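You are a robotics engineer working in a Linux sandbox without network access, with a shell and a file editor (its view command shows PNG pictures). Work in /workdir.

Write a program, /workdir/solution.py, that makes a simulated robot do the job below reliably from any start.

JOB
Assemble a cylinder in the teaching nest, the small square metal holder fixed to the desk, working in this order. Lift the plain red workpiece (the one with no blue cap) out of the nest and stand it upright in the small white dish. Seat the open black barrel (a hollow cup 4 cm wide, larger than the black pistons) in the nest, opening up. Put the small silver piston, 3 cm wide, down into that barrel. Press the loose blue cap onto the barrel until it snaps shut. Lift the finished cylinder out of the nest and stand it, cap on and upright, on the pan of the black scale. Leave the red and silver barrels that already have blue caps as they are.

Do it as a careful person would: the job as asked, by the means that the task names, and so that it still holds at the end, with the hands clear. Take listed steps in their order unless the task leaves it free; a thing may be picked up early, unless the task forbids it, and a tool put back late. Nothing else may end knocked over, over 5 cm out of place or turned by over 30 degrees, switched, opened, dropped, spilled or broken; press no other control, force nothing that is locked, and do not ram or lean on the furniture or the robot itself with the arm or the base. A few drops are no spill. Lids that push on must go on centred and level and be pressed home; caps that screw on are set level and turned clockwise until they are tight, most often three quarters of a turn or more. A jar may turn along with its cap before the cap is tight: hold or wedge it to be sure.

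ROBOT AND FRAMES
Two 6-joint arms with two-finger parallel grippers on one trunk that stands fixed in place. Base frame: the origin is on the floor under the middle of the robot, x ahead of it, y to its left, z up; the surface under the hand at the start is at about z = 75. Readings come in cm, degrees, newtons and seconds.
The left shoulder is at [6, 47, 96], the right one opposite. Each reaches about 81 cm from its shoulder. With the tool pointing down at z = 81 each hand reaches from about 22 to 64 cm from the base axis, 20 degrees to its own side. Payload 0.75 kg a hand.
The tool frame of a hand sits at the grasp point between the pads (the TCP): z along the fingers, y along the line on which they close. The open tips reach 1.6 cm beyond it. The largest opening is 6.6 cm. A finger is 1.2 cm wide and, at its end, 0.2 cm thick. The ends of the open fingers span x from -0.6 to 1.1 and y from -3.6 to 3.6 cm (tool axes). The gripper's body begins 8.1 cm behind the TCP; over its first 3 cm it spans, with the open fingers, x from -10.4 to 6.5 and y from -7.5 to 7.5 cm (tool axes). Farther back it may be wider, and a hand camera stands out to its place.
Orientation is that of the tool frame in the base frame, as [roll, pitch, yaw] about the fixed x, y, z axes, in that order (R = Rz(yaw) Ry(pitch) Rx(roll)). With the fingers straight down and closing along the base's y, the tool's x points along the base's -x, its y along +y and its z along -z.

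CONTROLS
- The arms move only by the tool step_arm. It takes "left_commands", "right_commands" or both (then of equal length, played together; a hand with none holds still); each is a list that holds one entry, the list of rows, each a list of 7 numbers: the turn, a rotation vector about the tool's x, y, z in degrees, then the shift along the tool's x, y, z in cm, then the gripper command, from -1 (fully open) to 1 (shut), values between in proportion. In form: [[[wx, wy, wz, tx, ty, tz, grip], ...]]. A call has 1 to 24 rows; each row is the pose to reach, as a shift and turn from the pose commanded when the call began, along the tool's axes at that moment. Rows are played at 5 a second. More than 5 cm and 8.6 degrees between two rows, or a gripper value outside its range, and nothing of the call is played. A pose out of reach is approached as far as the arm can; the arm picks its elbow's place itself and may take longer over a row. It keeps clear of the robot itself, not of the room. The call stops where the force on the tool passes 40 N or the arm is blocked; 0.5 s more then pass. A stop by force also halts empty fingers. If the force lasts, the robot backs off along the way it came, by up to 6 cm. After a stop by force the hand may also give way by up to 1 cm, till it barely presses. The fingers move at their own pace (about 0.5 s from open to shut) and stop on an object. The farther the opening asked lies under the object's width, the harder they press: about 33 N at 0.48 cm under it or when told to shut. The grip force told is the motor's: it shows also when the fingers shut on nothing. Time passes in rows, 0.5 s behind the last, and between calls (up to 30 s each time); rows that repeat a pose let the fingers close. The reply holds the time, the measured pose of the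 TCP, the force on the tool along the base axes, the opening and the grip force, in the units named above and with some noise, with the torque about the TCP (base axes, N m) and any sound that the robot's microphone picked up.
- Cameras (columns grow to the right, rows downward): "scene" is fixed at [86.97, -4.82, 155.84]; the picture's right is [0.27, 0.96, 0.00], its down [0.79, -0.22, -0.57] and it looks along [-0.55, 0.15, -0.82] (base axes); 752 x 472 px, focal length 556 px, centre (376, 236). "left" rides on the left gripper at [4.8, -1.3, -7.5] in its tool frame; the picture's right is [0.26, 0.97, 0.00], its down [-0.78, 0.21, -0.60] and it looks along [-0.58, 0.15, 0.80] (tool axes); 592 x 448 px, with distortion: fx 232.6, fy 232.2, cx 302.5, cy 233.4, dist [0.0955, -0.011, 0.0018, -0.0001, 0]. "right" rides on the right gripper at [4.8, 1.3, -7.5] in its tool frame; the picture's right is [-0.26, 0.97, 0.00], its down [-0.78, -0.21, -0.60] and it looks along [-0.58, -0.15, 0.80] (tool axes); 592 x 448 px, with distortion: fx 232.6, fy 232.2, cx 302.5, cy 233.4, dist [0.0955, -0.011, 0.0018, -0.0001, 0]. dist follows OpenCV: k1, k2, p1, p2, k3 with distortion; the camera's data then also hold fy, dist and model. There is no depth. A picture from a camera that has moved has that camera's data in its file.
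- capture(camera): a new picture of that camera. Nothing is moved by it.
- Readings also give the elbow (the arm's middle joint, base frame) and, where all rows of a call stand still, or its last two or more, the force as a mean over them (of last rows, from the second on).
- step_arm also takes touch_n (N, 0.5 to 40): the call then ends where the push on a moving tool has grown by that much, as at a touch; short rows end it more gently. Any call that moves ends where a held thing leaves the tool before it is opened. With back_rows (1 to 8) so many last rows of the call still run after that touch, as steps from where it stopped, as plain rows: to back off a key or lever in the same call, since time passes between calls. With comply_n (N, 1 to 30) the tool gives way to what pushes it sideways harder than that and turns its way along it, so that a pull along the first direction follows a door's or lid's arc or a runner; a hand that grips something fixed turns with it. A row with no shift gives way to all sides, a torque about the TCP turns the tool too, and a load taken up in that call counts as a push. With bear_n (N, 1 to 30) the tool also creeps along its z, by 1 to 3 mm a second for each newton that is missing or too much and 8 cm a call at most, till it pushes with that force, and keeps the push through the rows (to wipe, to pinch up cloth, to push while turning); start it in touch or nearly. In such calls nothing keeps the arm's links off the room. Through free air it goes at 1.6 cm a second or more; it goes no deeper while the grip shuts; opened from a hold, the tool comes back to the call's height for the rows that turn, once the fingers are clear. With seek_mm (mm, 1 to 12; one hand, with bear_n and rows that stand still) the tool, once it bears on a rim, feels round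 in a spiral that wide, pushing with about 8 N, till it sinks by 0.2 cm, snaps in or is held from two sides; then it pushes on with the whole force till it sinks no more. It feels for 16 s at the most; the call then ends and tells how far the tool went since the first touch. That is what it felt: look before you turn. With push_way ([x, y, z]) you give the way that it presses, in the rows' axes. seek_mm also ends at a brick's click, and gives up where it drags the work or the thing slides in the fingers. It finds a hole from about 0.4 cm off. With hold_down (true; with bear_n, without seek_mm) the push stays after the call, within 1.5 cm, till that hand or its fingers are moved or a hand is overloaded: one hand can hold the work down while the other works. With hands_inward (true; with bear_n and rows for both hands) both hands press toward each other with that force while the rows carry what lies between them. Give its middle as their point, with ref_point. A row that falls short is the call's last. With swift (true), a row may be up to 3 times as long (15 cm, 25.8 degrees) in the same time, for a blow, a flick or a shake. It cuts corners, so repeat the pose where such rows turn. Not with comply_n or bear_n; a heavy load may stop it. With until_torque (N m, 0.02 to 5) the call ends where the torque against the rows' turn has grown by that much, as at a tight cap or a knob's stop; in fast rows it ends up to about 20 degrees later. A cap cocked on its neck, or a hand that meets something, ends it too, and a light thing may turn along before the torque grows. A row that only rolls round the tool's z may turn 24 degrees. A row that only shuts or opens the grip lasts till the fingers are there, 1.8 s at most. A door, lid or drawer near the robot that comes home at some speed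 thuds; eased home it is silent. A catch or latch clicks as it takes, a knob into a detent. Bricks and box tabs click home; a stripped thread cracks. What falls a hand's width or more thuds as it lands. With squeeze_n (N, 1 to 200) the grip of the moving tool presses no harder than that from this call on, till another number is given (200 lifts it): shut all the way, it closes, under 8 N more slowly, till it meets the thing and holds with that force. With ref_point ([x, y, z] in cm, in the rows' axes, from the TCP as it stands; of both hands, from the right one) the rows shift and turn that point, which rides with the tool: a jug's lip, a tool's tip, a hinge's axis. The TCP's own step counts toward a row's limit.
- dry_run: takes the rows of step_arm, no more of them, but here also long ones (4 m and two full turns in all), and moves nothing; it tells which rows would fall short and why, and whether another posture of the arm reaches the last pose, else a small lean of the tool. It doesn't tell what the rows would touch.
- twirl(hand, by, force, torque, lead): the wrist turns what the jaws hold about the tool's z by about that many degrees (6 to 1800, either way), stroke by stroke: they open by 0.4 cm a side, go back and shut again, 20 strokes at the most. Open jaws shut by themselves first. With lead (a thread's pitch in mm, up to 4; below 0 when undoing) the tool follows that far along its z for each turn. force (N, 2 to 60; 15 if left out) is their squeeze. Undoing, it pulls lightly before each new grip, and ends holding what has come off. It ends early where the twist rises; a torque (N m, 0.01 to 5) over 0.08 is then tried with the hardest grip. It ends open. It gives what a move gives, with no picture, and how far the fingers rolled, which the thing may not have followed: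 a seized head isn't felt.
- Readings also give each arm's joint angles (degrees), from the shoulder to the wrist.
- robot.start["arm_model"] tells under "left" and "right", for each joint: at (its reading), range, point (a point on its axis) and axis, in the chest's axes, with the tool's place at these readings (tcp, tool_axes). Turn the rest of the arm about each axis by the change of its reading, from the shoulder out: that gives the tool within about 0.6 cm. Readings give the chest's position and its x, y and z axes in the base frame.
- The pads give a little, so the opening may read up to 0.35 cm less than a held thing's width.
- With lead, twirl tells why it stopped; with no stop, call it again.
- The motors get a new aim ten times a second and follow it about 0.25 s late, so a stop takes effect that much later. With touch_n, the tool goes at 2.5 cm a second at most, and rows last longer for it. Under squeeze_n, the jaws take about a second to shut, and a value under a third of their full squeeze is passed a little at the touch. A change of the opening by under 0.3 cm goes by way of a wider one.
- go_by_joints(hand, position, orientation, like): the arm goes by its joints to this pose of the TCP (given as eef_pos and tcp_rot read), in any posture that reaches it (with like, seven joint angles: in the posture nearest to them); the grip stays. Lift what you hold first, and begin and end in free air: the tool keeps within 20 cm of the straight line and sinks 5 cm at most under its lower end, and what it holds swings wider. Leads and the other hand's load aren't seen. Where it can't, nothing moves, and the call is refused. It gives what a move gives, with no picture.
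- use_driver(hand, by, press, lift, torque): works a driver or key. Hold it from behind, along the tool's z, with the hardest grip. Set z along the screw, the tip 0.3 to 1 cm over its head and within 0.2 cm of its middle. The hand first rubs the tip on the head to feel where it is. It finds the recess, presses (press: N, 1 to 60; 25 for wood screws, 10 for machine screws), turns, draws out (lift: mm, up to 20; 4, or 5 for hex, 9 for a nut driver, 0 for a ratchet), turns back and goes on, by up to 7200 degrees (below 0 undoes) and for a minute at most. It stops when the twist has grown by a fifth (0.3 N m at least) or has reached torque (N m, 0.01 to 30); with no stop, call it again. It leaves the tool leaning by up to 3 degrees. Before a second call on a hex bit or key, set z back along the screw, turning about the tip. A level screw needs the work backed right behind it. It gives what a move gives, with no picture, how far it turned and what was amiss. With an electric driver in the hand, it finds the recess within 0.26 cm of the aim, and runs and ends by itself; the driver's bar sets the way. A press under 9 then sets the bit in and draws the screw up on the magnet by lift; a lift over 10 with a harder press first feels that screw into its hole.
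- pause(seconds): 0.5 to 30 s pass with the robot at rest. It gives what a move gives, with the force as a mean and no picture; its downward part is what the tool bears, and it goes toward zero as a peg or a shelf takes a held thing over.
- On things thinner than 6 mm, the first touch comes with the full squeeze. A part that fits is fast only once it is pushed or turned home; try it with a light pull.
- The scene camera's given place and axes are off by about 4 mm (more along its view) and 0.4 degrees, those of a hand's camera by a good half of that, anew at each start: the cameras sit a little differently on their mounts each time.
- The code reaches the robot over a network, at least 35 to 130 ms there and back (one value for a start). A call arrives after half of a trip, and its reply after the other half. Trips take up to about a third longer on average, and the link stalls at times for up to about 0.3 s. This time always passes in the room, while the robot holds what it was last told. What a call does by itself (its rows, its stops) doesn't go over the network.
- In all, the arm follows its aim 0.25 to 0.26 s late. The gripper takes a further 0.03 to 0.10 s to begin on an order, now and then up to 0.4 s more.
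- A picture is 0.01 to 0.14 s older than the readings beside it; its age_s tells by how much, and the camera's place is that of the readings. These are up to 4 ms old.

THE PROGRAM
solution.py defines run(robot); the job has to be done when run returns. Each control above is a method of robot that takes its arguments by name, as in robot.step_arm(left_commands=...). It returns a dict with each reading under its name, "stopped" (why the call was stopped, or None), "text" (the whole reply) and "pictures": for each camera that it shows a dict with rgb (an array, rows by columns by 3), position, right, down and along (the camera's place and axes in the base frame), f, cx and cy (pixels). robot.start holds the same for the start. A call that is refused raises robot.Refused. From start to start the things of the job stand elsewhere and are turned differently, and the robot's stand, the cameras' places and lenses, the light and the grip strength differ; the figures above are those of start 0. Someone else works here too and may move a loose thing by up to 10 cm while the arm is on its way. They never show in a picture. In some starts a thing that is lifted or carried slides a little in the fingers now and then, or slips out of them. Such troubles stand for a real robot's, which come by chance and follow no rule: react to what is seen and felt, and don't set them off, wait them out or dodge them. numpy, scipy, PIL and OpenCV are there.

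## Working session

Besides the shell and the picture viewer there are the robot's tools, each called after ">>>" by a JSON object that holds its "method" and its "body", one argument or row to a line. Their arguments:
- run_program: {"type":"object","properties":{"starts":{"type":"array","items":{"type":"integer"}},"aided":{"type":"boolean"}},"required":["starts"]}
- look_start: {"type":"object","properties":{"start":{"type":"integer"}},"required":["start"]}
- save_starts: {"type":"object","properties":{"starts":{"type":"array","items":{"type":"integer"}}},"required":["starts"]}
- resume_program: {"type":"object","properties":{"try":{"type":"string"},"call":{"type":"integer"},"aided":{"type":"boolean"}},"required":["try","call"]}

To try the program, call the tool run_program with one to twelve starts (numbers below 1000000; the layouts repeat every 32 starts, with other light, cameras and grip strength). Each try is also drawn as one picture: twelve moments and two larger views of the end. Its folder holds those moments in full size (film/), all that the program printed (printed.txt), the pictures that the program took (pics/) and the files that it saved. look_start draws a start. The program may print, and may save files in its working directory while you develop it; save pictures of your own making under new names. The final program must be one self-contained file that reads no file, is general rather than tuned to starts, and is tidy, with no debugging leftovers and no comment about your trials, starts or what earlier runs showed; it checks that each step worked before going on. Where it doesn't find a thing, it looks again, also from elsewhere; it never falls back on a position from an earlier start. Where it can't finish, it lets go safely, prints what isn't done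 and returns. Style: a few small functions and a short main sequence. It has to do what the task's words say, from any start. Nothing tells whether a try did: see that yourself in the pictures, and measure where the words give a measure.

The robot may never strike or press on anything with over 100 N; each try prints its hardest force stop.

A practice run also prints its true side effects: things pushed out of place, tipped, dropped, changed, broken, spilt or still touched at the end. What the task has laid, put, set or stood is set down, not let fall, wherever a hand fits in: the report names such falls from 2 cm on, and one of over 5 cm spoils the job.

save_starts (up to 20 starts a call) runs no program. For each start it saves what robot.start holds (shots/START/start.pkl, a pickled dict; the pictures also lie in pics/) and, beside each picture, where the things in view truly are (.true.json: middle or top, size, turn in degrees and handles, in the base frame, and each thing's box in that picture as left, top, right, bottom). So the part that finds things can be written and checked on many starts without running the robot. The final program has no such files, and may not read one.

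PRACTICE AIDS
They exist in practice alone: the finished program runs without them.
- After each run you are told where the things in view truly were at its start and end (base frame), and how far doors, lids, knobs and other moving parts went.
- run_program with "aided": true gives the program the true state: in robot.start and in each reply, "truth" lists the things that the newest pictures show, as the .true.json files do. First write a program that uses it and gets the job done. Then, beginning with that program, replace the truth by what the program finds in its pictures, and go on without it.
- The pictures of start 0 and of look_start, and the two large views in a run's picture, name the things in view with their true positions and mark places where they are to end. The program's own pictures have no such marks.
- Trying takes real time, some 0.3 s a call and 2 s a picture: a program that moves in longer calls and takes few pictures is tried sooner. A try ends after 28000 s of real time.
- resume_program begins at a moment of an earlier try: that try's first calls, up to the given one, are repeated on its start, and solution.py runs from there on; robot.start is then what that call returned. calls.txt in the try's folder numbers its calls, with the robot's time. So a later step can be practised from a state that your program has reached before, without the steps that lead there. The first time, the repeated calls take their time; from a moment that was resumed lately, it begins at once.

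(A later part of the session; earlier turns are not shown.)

```bash
cd /workdir && cat dev/c3_*.py && cat dev/c6_*.py
```

```text
# ---------------------------------------------------------------- pictures

def camera_pose(picture):
    return Pose(np.array(picture["position"], float),
                turn(rotvec(np.column_stack([picture[k] for k in ("right", "down", "along")]))))


def sample(image, pixels):
    """The image's values at an array of pixel positions."""
    flat = np.clip(pixels, -1e4, 1e4).astype(np.float32).reshape(-1, pixels.shape[-2], 2)
    values = cv2.remap(image, flat, None, cv2.INTER_CUBIC, borderMode=cv2.BORDER_REPLICATE)
    return values.reshape(pixels.shape[:-1] + image.shape[2:])


class View:
    """A picture with its camera's model and with what stands in the way."""

    def __init__(self, picture, pose=None, tool=None, gap=OPEN):
        self.picture, self.pose, self.tool, self.gap = picture, pose or camera_pose(picture), tool, gap
        rgb = picture["rgb"].astype(np.float32)
        grey = rgb.min(2)
        low, high = np.percentile(grey, [85, 97])
        self.rgb = rgb / rgb[(grey >= low) & (grey <= high)].mean(0)      # the desk is white
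        self.light = self.rgb ** 2.2
        self.grain = 0.004 + np.median(np.linalg.norm(np.diff(cv2.blur(self.rgb, (1, 3)), axis=1), axis=2))
        self.free = np.pad(np.ones(np.array(grey.shape) - 6, np.float32), 3)

    def project(self, points):
        c, q = self.picture, self.pose.inv @ points
        x, y = np.moveaxis(np.clip(q[..., :2] / np.maximum(q[..., 2:], 0.01), -2, 2), -1, 0)
        k1, k2, p1, p2, k3 = c.get("dist", np.zeros(5))
        r2 = x * x + y * y
        gain = 1 + r2 * (k1 + r2 * (k2 + r2 * k3))
        return np.stack([(x * gain + 2 * p1 * x * y + p2 * (r2 + 2 * x * x)) * c["f"] + c["cx"],
                         (y * gain + p1 * (r2 + 2 * y * y) + 2 * p2 * x * y) * c.get("fy", c["f"]) + c["cy"]], -1)

    def cover(self, part, pose):
        """Leave out the piece of the picture that this part fills."""
        rings = [circle(radius + 0.15, z)[:, :3] for radius, *ends in part.bodies for z in ends]
        cv2.fillConvexPoly(self.free, cv2.convexHull(self.project(pose @ np.vstack(rings)).astype(np.int32)), 0)
        return self

    def shows(self, points):
        """Which points lie in the free part of the picture and not behind the fingers."""
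        shown = sample(self.free, self.project(points)) > 0.5
        if self.tool is not None:
            eye = self.tool.inv @ self.pose.p
            rays = self.tool.inv @ points - eye
            for z in np.arange(-4.5, 1.65, 0.2):
                reach = (z - eye[2]) / np.maximum(rays[..., 2:], 0.01)
                shown &= ~(in_fingers(eye + reach * rays, self.gap, 0.1) & (reach[..., 0] < 0.97))
        return shown

    def edges(self, points, tangents, contrast, reach):
        """For each point of an outline, the nearby edge: its pixel, its normal and how clear it is."""
        pixels = self.project(points)
        along = unit(self.project(points + 0.01 * tangents) - pixels + 1e-9)
        normals = along[:, ::-1] * [1, -1]
        offsets = np.arange(-reach - 1.75, reach + 1.8, 0.25)
        line = pixels[:, None] + offsets[:, None] * normals[:, None]
        offsets = offsets[3:-3]

        def steps(image):
            profile = sum(sample(image, line + side * along[:, None]) for side in (-1, 0, 1)) / 3
            step = profile[:, 6:] - profile[:, :-6]
            return np.where(contrast == 0, np.linalg.norm(step, axis=2), np.maximum(0, contrast * step.sum(2) / 1.7))

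        # Only in linear light does an edge lie at the same place whatever is behind it.
        top = steps(self.light)
        left, right = np.roll(top, 2, 1), np.roll(top, -2, 1)
        places = offsets + (right - left) / np.maximum(4 * (2 * top - left - right), 1e-9)
        peak = (np.abs(places - offsets) < 0.2) & (top > left) & (np.abs(offsets) <= reach)
        strength = peak * steps(self.rgb) / self.grain
        best = np.arange(len(points)), np.argmax(strength * (1 - 0.6 * (offsets / reach) ** 2), 1)
        shift = np.clip(places[best], -reach, reach)
        return pixels + shift[:, None] * normals, normals, np.clip((strength[best] - 1.5) / 4, 0, 1)


def align(view, outline, pose, spans, steps, colour="any"):
    """Shift the pose, by up to spans, to where its outline lies best on the picture's edges."""
    marks = outline(pose.inv @ view.pose.p)
    marks = marks[view.shows(pose @ marks[:, :3])]
    if len(marks) < 20:
        return pose
    local, tangents, contrast = np.split(marks[::1 + len(marks) // 150], [3, 6], axis=1)
    along = unit(view.project(pose @ (local + 0.01 * tangents)) - view.project(pose @ local))
    fine, coarse = (cv2.GaussianBlur(np.log(view.rgb.mean(2) + 0.1), (0, 0), blur) for blur in (1.5, 4.5))
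    slopes = np.dstack(np.gradient(fine - coarse)[::-1])
    slopes *= view.free[..., None] / np.hypot(np.linalg.norm(slopes, axis=2, keepdims=True), 0.013)
    shifts = grid(*[np.arange(-span, span + 0.01, step) for span, step in zip(spans, steps)]).reshape(-1, 1, 3)
    slopes = sample(slopes, view.project(pose @ local + shifts))
    across, askew = (slopes * along[:, ::-1] * [1, -1]).sum(2), (slopes * along).sum(2)
    scores = across * np.where(contrast.T == 0, across, contrast.T * np.abs(across)) - askew ** 2
    match = sample(cv2.blur(colour_map(view.rgb, colour), (21, 21)), view.project(pose.p + shifts))
    return pose + shifts[np.argmax(scores.mean(1).clip(0) * match[:, 0]), 0]


def fit(view, outline, pose, shift=3.0, tilt=6.0, reaches=(5, 3.5, 2.5, 1.5, 1.5)):
    """Fit outline(eye) to the picture's edges, starting from pose, which is good to about shift
    and tilt. Returns the pose and the share of the outline that lies on an edge."""
    guess, doubt = pose, np.r_[np.broadcast_to(shift, 3), np.broadcast_to(tilt, 3)]
    for reach in reaches:
        marks = outline(pose.inv @ view.pose.p)
        shown = view.shows(pose @ marks[:, :3])
        if shown.mean() < 0.25:
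            return pose, 0.0
        local, tangents, contrast = np.split(marks[shown], [3, 6], axis=1)
        found, normals, trust = view.edges(pose @ local, tangents @ pose.R.T, contrast, reach)

        def misses(p):
            return ((view.project(p @ local) - found) * normals).sum(1)

        def nudged(d):
            return Pose(pose.p + d[:3], turn(d[3:]) @ pose.R)

        slope = np.array([(misses(nudged(d)) - misses(pose)) / 0.01 for d in 0.01 * np.eye(6)]).T
        for _ in range(4):
            miss = misses(pose)
            weight = trust / (1 + (miss / (0.25 * reach)) ** 2) / (0.6 * reach) ** 2
            drift = np.r_[pose.p - guess.p, rotvec(pose.R @ guess.R.T)]
            pose = nudged(-np.linalg.solve(slope.T @ (slope * weight[:, None]) + np.diag(doubt ** -2.0),
                                           slope.T @ (weight * miss) + drift / doubt ** 2))
    return pose, np.mean(np.sqrt(trust) / (1 + (misses(pose) / 0.6) ** 4))


# An outline has a row for each of its points: place, tangent, and +1 or -1 where it is
# known that the picture is lighter or darker on its left.

def lines(*corners, spacing=0.15, contrast=0):
    """The outline that runs straight from corner to corner."""
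    rows = []
    for a, b in zip(np.array(corners[:-1], float), np.array(corners[1:], float)):
        count = max(2, round(np.linalg.norm(b - a) / spacing))
        rows += [[*(a + (b - a) * k / (count + 1)), *unit(b - a), contrast] for k in range(1, count + 1)]
    return np.array(rows)


def circle(radius, z, angles=np.radians(np.arange(0, 360, 3)), contrast=0):
    """The outline of a level circle at these angles (radians)."""
    cos, sin, one = np.cos(angles), np.sin(angles), np.ones_like(angles)
    return np.c_[radius * cos, radius * sin, z * one, -sin, cos, 0 * one, contrast * one]


def rectangle(x, y, z, corner, **options):
    """The straight sides of a level rectangle with these half widths and round corners."""
    sides = [[corner - x, -y, z], [x - corner, -y, z]], [[x, corner - y, z], [x, y - corner, z]]
    return np.vstack([lines(*np.array(side) * [flip, flip, 1], **options) for side in sides for flip in (1, -1)])


# ---------------------------------------------------------------- planning

def obstacles(view, middle, nest):
    """Points that fill what stands around the middle, judged by colour."""
    points, rgb, shown = plan_view(view, DESK + 1.3, middle, 14, 0.5)
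    tops = 1.8 * shown * (colour_map(rgb, "silver") < 0.5)
    points, rgb, shown = plan_view(view, DESK + 3.3, middle, 14, 0.5)
    tops[shown * colour_map(rgb, "blue") > 0.5] = 3.3
    tops[points[..., 0] < PLATFORM[0] + 0.5] = PLATFORM[1] - DESK
    distance = np.linalg.norm((points - nest)[..., :2], axis=-1)
    tops[distance < 4.2], tops[distance < 2.6] = 5.0, 7.1
    return np.vstack([points[tops > z] + (z - 3.3) * UP for z in np.arange(0.3, 8.3, 0.5)])


def sweep(part):
    """Points (tool frame) that must be free for gripping the part: fingers, rails, camera and its line of sight."""
    space = grid(np.arange(-2.2, 2.5, 0.6), np.arange(-6.6, 6.7, 0.6), np.arange(1.5, -5, -0.8)).reshape(-1, 3)
    camera = grid(np.arange(3.5, 6.6), np.arange(-3, 3.1), [-7.5, -9, -11]).reshape(-1, 3)
    rails = grid([-3.5, -0.5, 2.5], [-7.5, -6, 6, 7.5], [-8.1]).reshape(-1, 3)
    sight = [np.linspace([x, 0, z], PINCH, 14)[:-4] for x, z in ((4.8, -7.5), (4.0, -13))]
    return np.vstack([space[in_fingers(space, part.width + 1.6, 0.1)], camera, rails, *sight,
                      space[in_fingers(space, OPEN, 0.1)] + PINCH - SIGHT])


def strain(hand, tool, points, tree):
    """How hard a tool pose is for the arm, how near it brings the points to the obstacles, and how it has fared."""
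    stretch = np.linalg.norm(tool @ [[0, 0, -20], [0, 0, -26]] + 3 * UP - hand.shoulder, axis=1).max()
    x, _, z = (tool @ BODY).T
    floor = np.where((x < PLATFORM[0] + 3) & (BODY[:, 0] < 0), PLATFORM[1], DESK)
    with suppress(Trouble):
        if 22 < stretch < 58.5 and np.all(z > floor + 1):
            q = hand.posture(tool)
            if (margin := min(*(q - hand.limits[0]), *(hand.limits[1] - q))) > 3:
                crowding = 1.3 - tree.query(tool @ points)[0]
                failed = [2 - np.linalg.norm([*(tool.p - old.p) / 2, *rotvec(tool.R @ old.R.T) / 25]) for old in hand.failures]
                return np.sum(np.clip([*crowding, *failed, (stretch - 53.5) / 2, (32 - q[4]) / 7, 8 - margin], 0, None) ** 2)
    return np.inf


def best_turn(hand, part, foot, around, lean):
    """The easiest way to turn the hand for gripping the part on the point foot: cost, tool axes."""
    way, points, tree = foot - hand.shoulder, sweep(part), cKDTree(around)
    turns = {aside: leaning(np.degrees(np.arctan2(way[1], way[0])) + aside, lean) for aside in range(-75, 76, 15)}
    liberty = 25 if part.tilt and not len(around) else 50       # the wrist gives way when it presses sideways
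    return min(((strain(hand, grasp(part, foot, R), points, tree) + (aside / liberty) ** 2 + (lean / 30) ** 2, R)
                for aside, R in turns.items()), key=first)


def plan(hands, part, *stations):
    """The hand best suited to take the part from one station (foot, obstacles) to another, and its tool axes at each."""
    options = [(hand, [best_turn(hand, part, *station, lean - tilt) for station, tilt in zip(stations, (0, part.tilt))])
               for hand in hands for lean in range(4, 60, 6)]
    hand, turns = min(options, key=lambda option: sum(cost for cost, R in option[1]))
    if any(cost == np.inf for cost, R in turns):
        raise Trouble(f"the {part.name} is out of reach")
    note("plan", part.name, hand.name, [(round(float(c), 1), round(angle(R[:, 2], -UP)), hand.posture(grasp(part, s[0], R)).round().tolist()) for (c, R), s in zip(turns, stations)])
    return hand, *[R for cost, R in turns]


def holds(hand, part, pose, around):
    """The ways to grip a fallen part: cost, tool axes."""
    points, tree = sweep(part), cKDTree(around)
    for heading, lean in grid(range(0, 360, 20), range(-46, 66, 5)).reshape(-1, 2):
        R = leaning(heading, lean)
        along = R[:, 1] @ pose.axis * pose.axis
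        closing = along if part.endwise else R[:, 1] - along
        if np.linalg.norm(closing) > 0.89:
            R = swing(R[:, 1], closing) @ R
            cost = strain(hand, grasp(part, pose.p, R), points, tree)
            if cost < np.inf:
                yield cost + (lean / 60) ** 2 + (R[2, 1] / 0.15) ** 2, R


def most_upright(ways, axis):
    """Of these ways to hold a part, with that axis in the tool's frame, the best for laying it down: cost, tool axes."""
    return min(((cost + max(20, angle(R @ axis, UP)) / 8, R) for cost, R in ways), key=first, default=(np.inf, None))


def plan_righting(hands, part, pose, around, view, nest):
    """The hand, grip and tool axes for taking the fallen part, and the spot and the ways for laying it down."""
    options = []
    for hand in hands:
        spot = clearing(view, hand.shoulder) + 2 * UP
        ways = sorted(holds(hand, part, Pose(spot), obstacles(view, spot, nest)), key=first)[:200]
        options += [(cost + most_upright(ways, pose.axis @ R)[0], hand, grip, R, spot, ways)
                    for grip in part.grips for cost, R in holds(hand, grip, pose, around)]
    cost, *best = min(options, key=first, default=[np.inf])
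    if cost == np.inf:
        raise Trouble(f"the {part.name} lies out of reach")
    note("righting", part.name, best[0].name, cost, "endwise", best[1].endwise, "residual", angle(most_upright(best[4], pose.axis @ best[2])[1] @ best[2].T @ pose.axis, UP), "spot", best[3], best[0].posture(grasp(part, pose.p, best[2])))
    return best


# ---------------------------------------------------------------- the job

def likelihood(view, thing, pose, score):
    """How sure it is that a spotted thing is there, and how it ranks among others like it."""
    def share(model, start):
        return fit(view, model.outline, start, [1, 1, 0.5], [2, 2, 5], (2.5, 1.5, 1.5))[1]

    own = share(thing, pose)
    if thing is CAP:        # the loose one, rather than one that sits on a barrel
        ray = view.pose.p - pose.p - 1.1 * UP
        return score ** 2 * own, own - share(CYLINDER, pose + 2.2 * (ray / ray[2] - UP))
    if thing is CYLINDER and pose.p[2] < DESK + 3:      # the black one, not the red or the silver one
        own *= blackness(view, pose)
    return score ** 2 * own, score ** 2 * own


class Job:
    """The two hands and what is known about the desk."""

    def __init__(self, robot):
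        sounds = []
        self.robot, self.hands = robot, [Hand(robot, "left", sounds), Hand(robot, "right", sounds)]
        self.nest = None        # middle of the nest's floor
        self.before = None      # the desk as it was when the step began
        self.sites = {}         # what parts are put on: pose and obstacles, till a close look misses it there
        self.refuted = []       # things and places where a close look did not find them
        self.delivery = None    # the hand that last carried the part, the base thing's pose, the tool's axes there

    def clear_for(self, user=None):
        for hand in self.hands:
            if hand is not user:
                hand.park()

    def views(self):
        """Fresh views of the desk: from the scene camera, then from the hands at several places."""
        eye = np.array(self.robot.start["pictures"]["scene"]["position"])
        desk = grid(np.arange(25, 70, 5), np.arange(-25, 25, 5), [DESK]).reshape(-1, 3)
        hidden = [sum(hand.hides(hand.stances[stance], eye, desk).mean() for hand in self.hands) for stance in (0, 1)]
        for stance in (0, 1) if hidden[0] < hidden[1] + 0.05 else (1, 0):
            for hand in sorted(self.hands, key=lambda hand: hand.pose.p[2]):     # the one that has worked goes first
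                hand.park(stance)
            yield View(hand.hear(self.robot.capture(camera="scene"))["pictures"]["scene"])
        for inward, distance in ((50, 46), (20, 46), (55, 30), (20, 32)):
            for hand in self.hands:
                self.clear_for(hand)
                R = leaning(-inward * np.sign(hand.shoulder[1]), 5)
                hand.travel(Pose(hand.shoulder + distance * ahead(R), R))
                yield hand.look()

    def sightings(self, view, thing, areas):
        """Where the view shows the thing, in one of the areas (middle, reach) or else on the desk, the likeliest first."""
        for middle, reach in [*areas, (MIDDLE + 0.2 * UP, 40)]:
            places = [(*likelihood(view, thing, pose, score), pose) for score, pose in spot(view, thing, middle[2:], middle, reach, 6)
                      if not any(other is thing and np.linalg.norm(p - pose.p) < 2 for other, p in self.refuted)]
            note("sight", thing.name, [(round(float(a), 2), round(float(b), 2), p.p.round(1).tolist()) for a, b, p in places if a > 0.15])
            yield from (pose for sure, rank, pose in sorted(places, key=lambda place: -place[1]) if sure > 0.22)

    def beside(self, point):
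        """The obstacles around a part that has fallen there."""
        around = obstacles(self.before, point, self.nest)
        return around[np.linalg.norm(around - point, axis=1) > 2.6]

    def strays(self, view, part):
        """Where the part has turned up since its step began. If it has toppled there, it is turned instead."""
        model = FALLEN[part]
        points = [point for point in changes(self.before, view, model.colour, self.nest)
                  if not any(hand.hides(hand.pose, view.pose.p, point) for hand in self.hands)]
        for point in points[:4]:
            if aim := self.attempt(plan, self.hands, model, (point + 2 * UP, self.beside(point))):
                hand, R = aim
                self.clear_for(hand)
                close, pose, share = hand.examine(model, point, R)
                foot = Pose(pose @ (model.bodies[:, 1].min() * UP))
                note("stray", part.name, point, pose.p, angle(pose.axis, UP), share)
                if share > 0.5 and not (angle(pose.axis, UP) < 20 and is_bystander(close, part, foot)):
                    if angle(pose.axis, UP) > 10:
                        self.turn_up(model, pose, view)
                    yield foot

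    def turn_up(self, model, pose, view):
        """Lay the fallen part down on an empty spot, as near to upright as one turn of a hand brings it."""
        hand, grip, R, spot, ways = plan_righting(self.hands, model, pose, self.beside(pose.p), view, self.nest)
        self.clear_for(hand)
        hand.pick(grip, pose, R)
        hand.lay(spot, most_upright(ways, hand.held.axis)[1])
        raise Trouble(f"the {model.name} had toppled")

    def find(self, thing, *areas):
        """The thing's pose and the obstacles around it."""
        for count, view in enumerate(self.views()):
            self.before = self.before or view
            strays = self.strays(view, thing) if count == 0 and thing in FALLEN else ()
            for pose in chain(strays, self.sightings(view, thing, areas)):
                if pose.p[2] > DESK + 3:
                    return pose, pose @ HIGH_WALL
                return pose, obstacles(view.cover(thing, pose) if isinstance(thing, Part) else view, pose.p, self.nest)
        self.refuted = []
        raise Trouble(f"the {thing.name} is not to be seen")

    def site(self, base):
        """The pose of what a part is put on, and the obstacles around it."""
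        if self.nest is None:
            self.nest = self.find(WORKPIECE, (MIDDLE + NEST.seat[2] * UP, 40))[0].p
        if base in (NEST, BARREL):
            return Pose(self.nest - (base is NEST) * NEST.seat[2] * UP), NOTHING
        if base not in self.sites:
            self.sites[base] = self.find(base)
        return self.sites[base]

    def carry(self, part, base, place):
        """One try at taking the part to the base thing."""
        site, around = self.site(base)
        areas = [(self.nest + 2.3 * (base is BARREL) * UP, 2.5)] + [(site @ base.seat, 10)] * (base is SCALE)
        source, near = self.find(part, *areas)
        hand, taking, giving = plan(self.hands, part, (source.p, near), (site @ base.seat, around))
        self.clear_for(hand)
        hand.pick(part, source, taking)
        self.delivery = hand, site, giving
        site = hand.bring(base, site, giving)
        self.delivery = hand, site, giving
        place(hand, site @ base.seat, giving)

    def confirm(self, part, base):
        """Raise Trouble unless the part is seen where its step puts it."""
        hand, site, R = self.delivery
        self.clear_for(hand)
        pose = hand.inspect({PISTON: BARREL, CAP: CYLINDER}.get(part, part), site.p if base is BARREL else site @ base.seat, R)
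        if part in (CAP, CYLINDER) and not hand.snapped:
            raise Trouble("the cap has not snapped shut")
        if part is PISTON:
            view = hand.look()
            rod, rim = (np.median(sample(view.rgb, view.project(pose @ circle(*ring)[:, :3]))) for ring in ((0.15, 2.3), (1.78, 2.5)))
            note("piston light", rod / rim)
            if rod < 2 * rim:
                raise Trouble("the piston is not in the barrel")
        if base is NEST:
            self.nest = pose.p * [1, 1, 0] + self.nest[2] * UP
        if base is DISH:
            site, share = base.locate(hand.look().cover(part, pose), site, 4.0)
            note("base", base.name, share, pose.p - site @ base.seat)
            if share < 0.8 * base.clarity:
                raise Missing(base, site)
        if base is SCALE:
            site = self.find(base)[0]
            note("base", base.name, pose.p - site @ base.seat)
        if base is not BARREL and np.linalg.norm((pose.p - site @ base.seat)[:2]) > base.room:
            raise Trouble(f"the {part.name} does not stand on the {base.name}")

    def attempt(self, action, *arguments):
        """What the action gives, or True; False if it does not go through."""
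        try:
            return action(*arguments) or True
        except (Trouble, self.robot.Refused) as trouble:
            print(f"Setback: {trouble}")
            note("TROUBLE", trouble)
            if isinstance(trouble, Missing):
                self.sites.pop(trouble.thing, None)
                if action == self.carry:
                    self.refuted.append((trouble.thing, trouble.pose.p))
            for hand in self.hands:     # a stop resets the commands of both arms
                hand.command = None
            return False

    def put(self, part, base, place):
        """Take the part to the base thing till it is seen to be there. Returns whether it is."""
        self.before = self.delivery = None
        for _ in range(TRIES):
            self.attempt(self.carry, part, base, place)
            if self.delivery and self.attempt(self.confirm, part, base):
                return True
            if sum(hand.knocks for hand in self.hands) > 2:
                break
        return False


STEPS = [("stand the red workpiece in the dish", WORKPIECE, DISH, Hand.set_down),
         ("seat the barrel in the nest", BARREL, NEST, Hand.set_down),
         ("put the piston into the barrel", PISTON, BARREL, Hand.insert),
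         ("press the cap onto the barrel", CAP, BARREL, Hand.press_on),
         ("stand the cylinder on the scale", CYLINDER, SCALE, Hand.set_down)]


def run(robot):
    job = Job(robot)
    for number, (task, *step) in enumerate(STEPS):
        if not job.put(*step):
            print("Not done:", "; ".join(task for task, *_ in STEPS[number:]))
            break
    else:
        print("The cylinder is assembled and stands on the scale.")
    job.attempt(job.clear_for)
```

```bash
cd /workdir && cat dev/c1_*.py dev/c2_*.py
```

```text
"""Assemble a cylinder in the teaching nest and stand it on the scale.

Things are found in the scene picture and then measured from close by with the camera of the
hand that works on them, so that the errors of the arm's readings cancel. Units: cm, degrees.
"""
import re
from contextlib import suppress
from dataclasses import dataclass, field, replace
from functools import cached_property
from itertools import chain

import cv2
import numpy as np
from scipy.spatial import cKDTree
from scipy.spatial.transform import Rotation

UP = np.array([0.0, 0.0, 1.0])
DESK = 75.0
PLATFORM = 18.0, 83.3                    # the robot's own: its front edge and its top
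MIDDLE = np.array([48, -2, DESK])        # of the space in which things are looked for
NOTHING = np.zeros((0, 3))
TRIES = 10                               # at each step of the job
OPEN = 6.6                               # widest gap of the fingers
PINCH = np.array([0.3, 0.0, 1.1])        # middle of the fingertips' pads, tool frame
SIGHT = np.array([1.1, 0.0, 6.6])        # where the hand's camera sees a thing well, tool frame
BODY = np.array([[x, y, -8.1] for x in (-10.4, 6.5) for y in (-7.5, 7.5)])      # the gripper's corners


class Trouble(Exception):
    """A step did not work."""


class Missing(Trouble):
    """A thing is not where it seemed to be."""

    def __init__(self, thing, pose):
        super().__init__(f"the {thing.name} is not at {pose.p.round(1)}")
        self.thing, self.pose = thing, pose


# ---------------------------------------------------------------- geometry

def first(items):
    return items[0]


def unit(v):
    return v / np.linalg.norm(v, axis=-1, keepdims=True)


def turn(rotvec):
    return Rotation.from_rotvec(rotvec, degrees=True).as_matrix()


def rotvec(R):
    return Rotation.from_matrix(R).as_rotvec(degrees=True)


def swing(a, b):
    """The smallest turn that takes direction a to direction b."""
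    return Rotation.align_vectors([b], [a])[0].as_matrix()


def angle(a, b):
    return np.degrees(np.arccos(np.clip(unit(a) @ unit(b), -1, 1)))


def grid(*axes):
    return np.stack(np.meshgrid(*axes, indexing="ij"), -1)


@dataclass
class Pose:
    p: np.ndarray
    R: np.ndarray = field(default_factory=lambda: np.eye(3))

    def __matmul__(self, other):
        if isinstance(other, Pose):
            return Pose(self @ other.p, self.R @ other.R)
        return np.asarray(other) @ self.R.T + self.p

    def __add__(self, shift):
        return Pose(self.p + shift, self.R)

    @property
    def inv(self):
        return Pose(-self.p @ self.R, self.R.T)

    @property
    def axis(self):
        return self.R[:, 2]


def leaning(heading, lean):
    """Tool axes with the fingers closing level and leaning from straight down toward heading."""
    return turn([0, 0, heading]) @ turn([0, 180 - lean, 0])


def in_fingers(points, gap, margin):
    """Which points (tool frame) lie in the two wedge-shaped fingers."""
    x, y, back = points[..., 0], np.abs(points[..., 1]) - gap / 2, 1.6 - points[..., 2]
    return ((back > -margin) & (back < 6.5) & (y > -margin) & (y < 0.28 + 0.45 * back + margin)
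            & (x > -0.16 - 0.33 * back - margin) & (x < 0.8 + 0.25 * back + margin))


# ---------------------------------------------------------------- arms

class Arm:
    """One arm, moved by its joints so that the friction of each can be made up for."""

    JOINTS = [0, 1, 3, 4, 5, 6]
    NIMBLE = np.array([0.05, 1, 0.05, 1, 1, 0])                 # the joints' shares in small corrections
    STIFFNESS = np.array([0.75, 4.6, 4.0, 0.18, 1.3, 0.18])     # N m for each degree that a joint gives
    tip = PINCH                                                 # the point of the tool that is steered
    cruise = 87.5                                               # the least height at which it travels

    def __init__(self, robot, name, sounds):
        self.robot, self.name, self.sounds = robot, name, sounds
        start, model = robot.start, robot.start["arm_model"][name]
        chest = Pose(np.array(start["chest position"]), np.array(start["chest axes"]).T)
        self.zero = np.array(model["at"])[self.JOINTS]
        self.limits = np.array(model["range"])[self.JOINTS].T
        self.points = chest @ np.array(model["point"])[self.JOINTS]
        self.axes = unit(np.array(model["axis"])[self.JOINTS] @ chest.R.T)
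        self.home = Pose(chest @ model["tcp"], turn(rotvec(chest.R @ np.array(model["tool_axes"]).T)))
        self.shoulder = self.points[1]
        self.skew = Pose(np.zeros(3))       # the tool as it truly stands, in the axes of its reading
        self.opening, self.squeeze, self.command, self.aim, self.knocks = OPEN, 200, None, None, 0
        self.read(start)

    def forward(self, q, point=np.zeros(3)):
        """The tool's pose at joint angles q, and the Jacobian of a point of the tool."""
        link, points, axes = Pose(np.zeros(3)), [], []
        for origin, axis, R in zip(self.points, self.axes, turn(self.axes * (q - self.zero)[:, None])):
            points.append(link @ origin)
            axes.append(link.R @ axis)
            link = link @ Pose(origin - R @ origin, R)
        tool = link @ self.home @ self.skew
        return tool, np.c_[np.radians(np.cross(axes, tool @ point - points)), axes].T

    def inverse(self, pose, q):
        """Joint angles near q that reach the pose."""
        q = np.array(q, float)
        for _ in range(60):
            at, jacobian = self.forward(q)
            miss = np.r_[pose.p - at.p, rotvec(pose.R @ at.R.T)]
            if np.abs(miss).max() < 1e-3:
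                return q
            step = np.linalg.solve(jacobian.T @ jacobian + 1e-5 * np.eye(6), jacobian.T @ miss)
            q += step * min(1, 20 / np.abs(step).max())
        raise Trouble(f"the {self.name} arm does not reach {pose.p.round(1)}")

    def posture(self, pose):
        """The joint angles for a pose, with the wrist bent the way it is at the start."""
        q = self.inverse(pose, self.zero)
        if q[4] < 0:
            q = q * [1, 1, 1, 1, -1, 1] + [0, 0, 0, 180, 0, 180]
        return self.inverse(pose, (q + 180) % 360 - 180)

    @property
    def rates(self):
        """How far the tip moves for one degree of each joint."""
        return self.forward(self.q, self.tip)[1][:3]

    def lead(self, q, way=0):
        """Degrees by which the commands must lead the joints to turn them forward (1) or back (-1)."""
        load = 0.023 * np.linalg.norm((self.forward(q)[0].p - self.shoulder)[:2])
        return np.array([0, -0.15 - load, -0.4, 0, -0.15, 0]) + way * np.array([0.17, load - 0.15, 0.35, 0.24, 0.3, 0.24])

    def hear(self, reply):
        self.sounds += re.findall("snap|pop", str(reply.get("heard")))
        return reply

    def read(self, reply):
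        self.gap = reply[f"{self.name}_finger_gap"]
        self.hear(reply)
        R = Rotation.from_euler("xyz", reply[f"{self.name}_tcp_rot"], degrees=True).as_matrix()
        self.pose = Pose(np.array(reply[f"{self.name}_eef_pos"]), R) @ self.skew
        self.q = self.inverse(self.pose, np.array(reply[f"{self.name}_joint angles"])[self.JOINTS])

    def anchor(self):
        """Command the arm to stay where it is, so that the commanded pose is known."""
        self.command = self.forward(self.q + self.lead(self.q))[0] @ self.skew.inv
        with suppress(self.robot.Refused):
            self.read(self.robot.go_by_joints(
                hand=self.name, position=self.command.p.tolist(), like=np.insert(self.q, 2, 0).tolist(),
                orientation=Rotation.from_matrix(self.command.R).as_euler("xyz", degrees=True).tolist()))

    def play(self, path):
        """Command the joint angles of path, one a row."""
        poses, self.aim = [self.forward(q)[0] @ self.skew.inv for q in path], path[-1]
        while poses:
            if self.command is None:
                self.anchor()
            poses = [step for a, b in zip([self.command, *poses], poses) for step in between(a, b, 4.5, 8.0)]
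            steps = [self.command.inv @ pose for pose in poses[:24]]
            rows = [[*rotvec(s.R).tolist(), *s.p.tolist(), 1 - 2 * self.opening / OPEN] for s in steps]
            reply = self.robot.step_arm(squeeze_n=self.squeeze, **{f"{self.name}_commands": [rows]})
            self.read(reply)
            self.command, poses = poses[:24][-1], poses[24:]
            if reply["stopped"]:
                self.command, self.knocks = None, self.knocks + ("force" in reply["stopped"])
                raise Trouble(f"the {self.name} arm was stopped: {reply['stopped']}")
            if "out of reach" in reply["text"]:
                if np.linalg.norm(self.command.p - self.pose.p) > 2.5:
                    raise Trouble(f"the {self.name} arm does not get to {self.command.p.round(1)}")
                self.command = None

    def move(self, *poses, pace=2.0):
        """Go through the poses on straight lines, at pace cm a row, and ease to a stop."""
        path, last = [self.q], self.pose
        for pose in poses:
            for step in between(last, pose, pace, 6.0):
                q = self.inverse(step, path[-1])
                strides = np.abs(q - path[-1]) / np.repeat([2 * pace, 8], 3)
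                path += list(np.linspace(path[-1], q, 2 + int(strides.max()))[1:])
            last = pose
        ways = np.tanh(np.diff(path, axis=0) / 0.03)
        rows = [q + self.lead(q, way) for q, way in zip(path, [ways[0], *ways])]
        self.play([*rows[:-1], *(rows[-1] - share * (path[-1] - path[-2]) for share in (0.45, 0.13, 0, 0))])

    def creep(self, step):
        """Turn the joints a little. Each first takes up its slack, and keeps what push it has that way."""
        way = np.sign(step) * (np.abs(step) > 0.03)
        rest = self.q + self.lead(self.q)
        slack = self.q + self.lead(self.q, 1) - rest
        taut = rest + way * np.clip(way * (self.aim - rest), 0.85 * slack, slack + 0.7)
        shares = np.linspace(0, np.pi, 4 + int(np.linalg.norm(self.rates @ step) / 0.4))
        self.play([*(taut + step * (1 - np.cos(share)) / 2 for share in shares), taut + step])

    def nudge(self, shift):
        """Creep so that the tip moves by about that much."""
        self.creep(self.NIMBLE * (np.linalg.pinv(self.rates * self.NIMBLE) @ shift))

    def steer(self, point, within):
        """Creep till the tip is that near the point."""
        for _ in range(7):
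            miss = point - self.pose @ self.tip
            note("  steer", miss, "lead", self.aim - self.q)
            if np.linalg.norm(miss) < within:
                return
            self.nudge(miss)
        if np.linalg.norm(point - self.pose @ self.tip) > 0.8:
            raise Trouble(f"something is in the {self.name} hand's way")

    def settle(self, pose, within):
        self.move(pose, pace=1.0)
        self.steer(pose @ self.tip, within)

    def travel(self, pose):
        """Rise above the things on the desk, swing over by the joints, and come down to the pose."""
        def high(p):
            return p + UP * max(0, self.cruise - p.p[2], PLATFORM[1] + 1 - (p @ BODY)[:, 2].min())

        begin, end = self.inverse(high(self.pose), self.q), self.posture(high(pose))
        path = np.linspace(begin, end, 2 + int(np.abs(end - begin).max() / 5))
        self.move(*[high(self.forward(q)[0]) for q in path], pose, pace=2.5)

    def grip(self, opening):
        """Let the arm rest, then move the fingers."""
        for self.opening, rows in ((self.opening, 1), (opening, 6)):
            self.play([self.q + self.lead(self.q)] * rows)

    @property
    def slant(self):
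        """The way along which the tip sinks, as the shift for 1 cm of height."""
        return self.rates[:, 1] / self.rates[2, 1]

    def sink(self, level):
        """Lower the tip by the shoulder alone, down to the level or till it bears. Returns its height."""
        for _ in range(12):
            drop = (self.pose @ self.tip)[2] - level
            note("  sink", drop, "lead", self.aim - self.q)
            if drop < 0.1 or self.aim[1] - self.q[1] > 0.2:
                break
            self.creep(np.eye(6)[1] * min(drop, 0.6) / -self.rates[2, 1])
        return (self.pose @ self.tip)[2]

    def press(self, force):
        """Push down with about that force at the tip, which rests on something firm."""
        give = force / 100 * np.degrees(-self.rates[2]) / self.STIFFNESS
        self.play([self.q + self.lead(self.q, np.eye(6)[1]) + share * give for share in (0.4, 0.8, 1, 1, 1)])


def between(a, b, length, degrees):
    """Poses on the way from a to b, at most that far apart; the last is b."""
    spin = rotvec(b.R @ a.R.T)
    count = int(max(np.linalg.norm(b.p - a.p) / length, np.linalg.norm(spin) / degrees)) + 1
    return [Pose(a.p + (b.p - a.p) * k / count, turn(spin * k / count) @ a.R) for k in range(1, count + 1)]
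```

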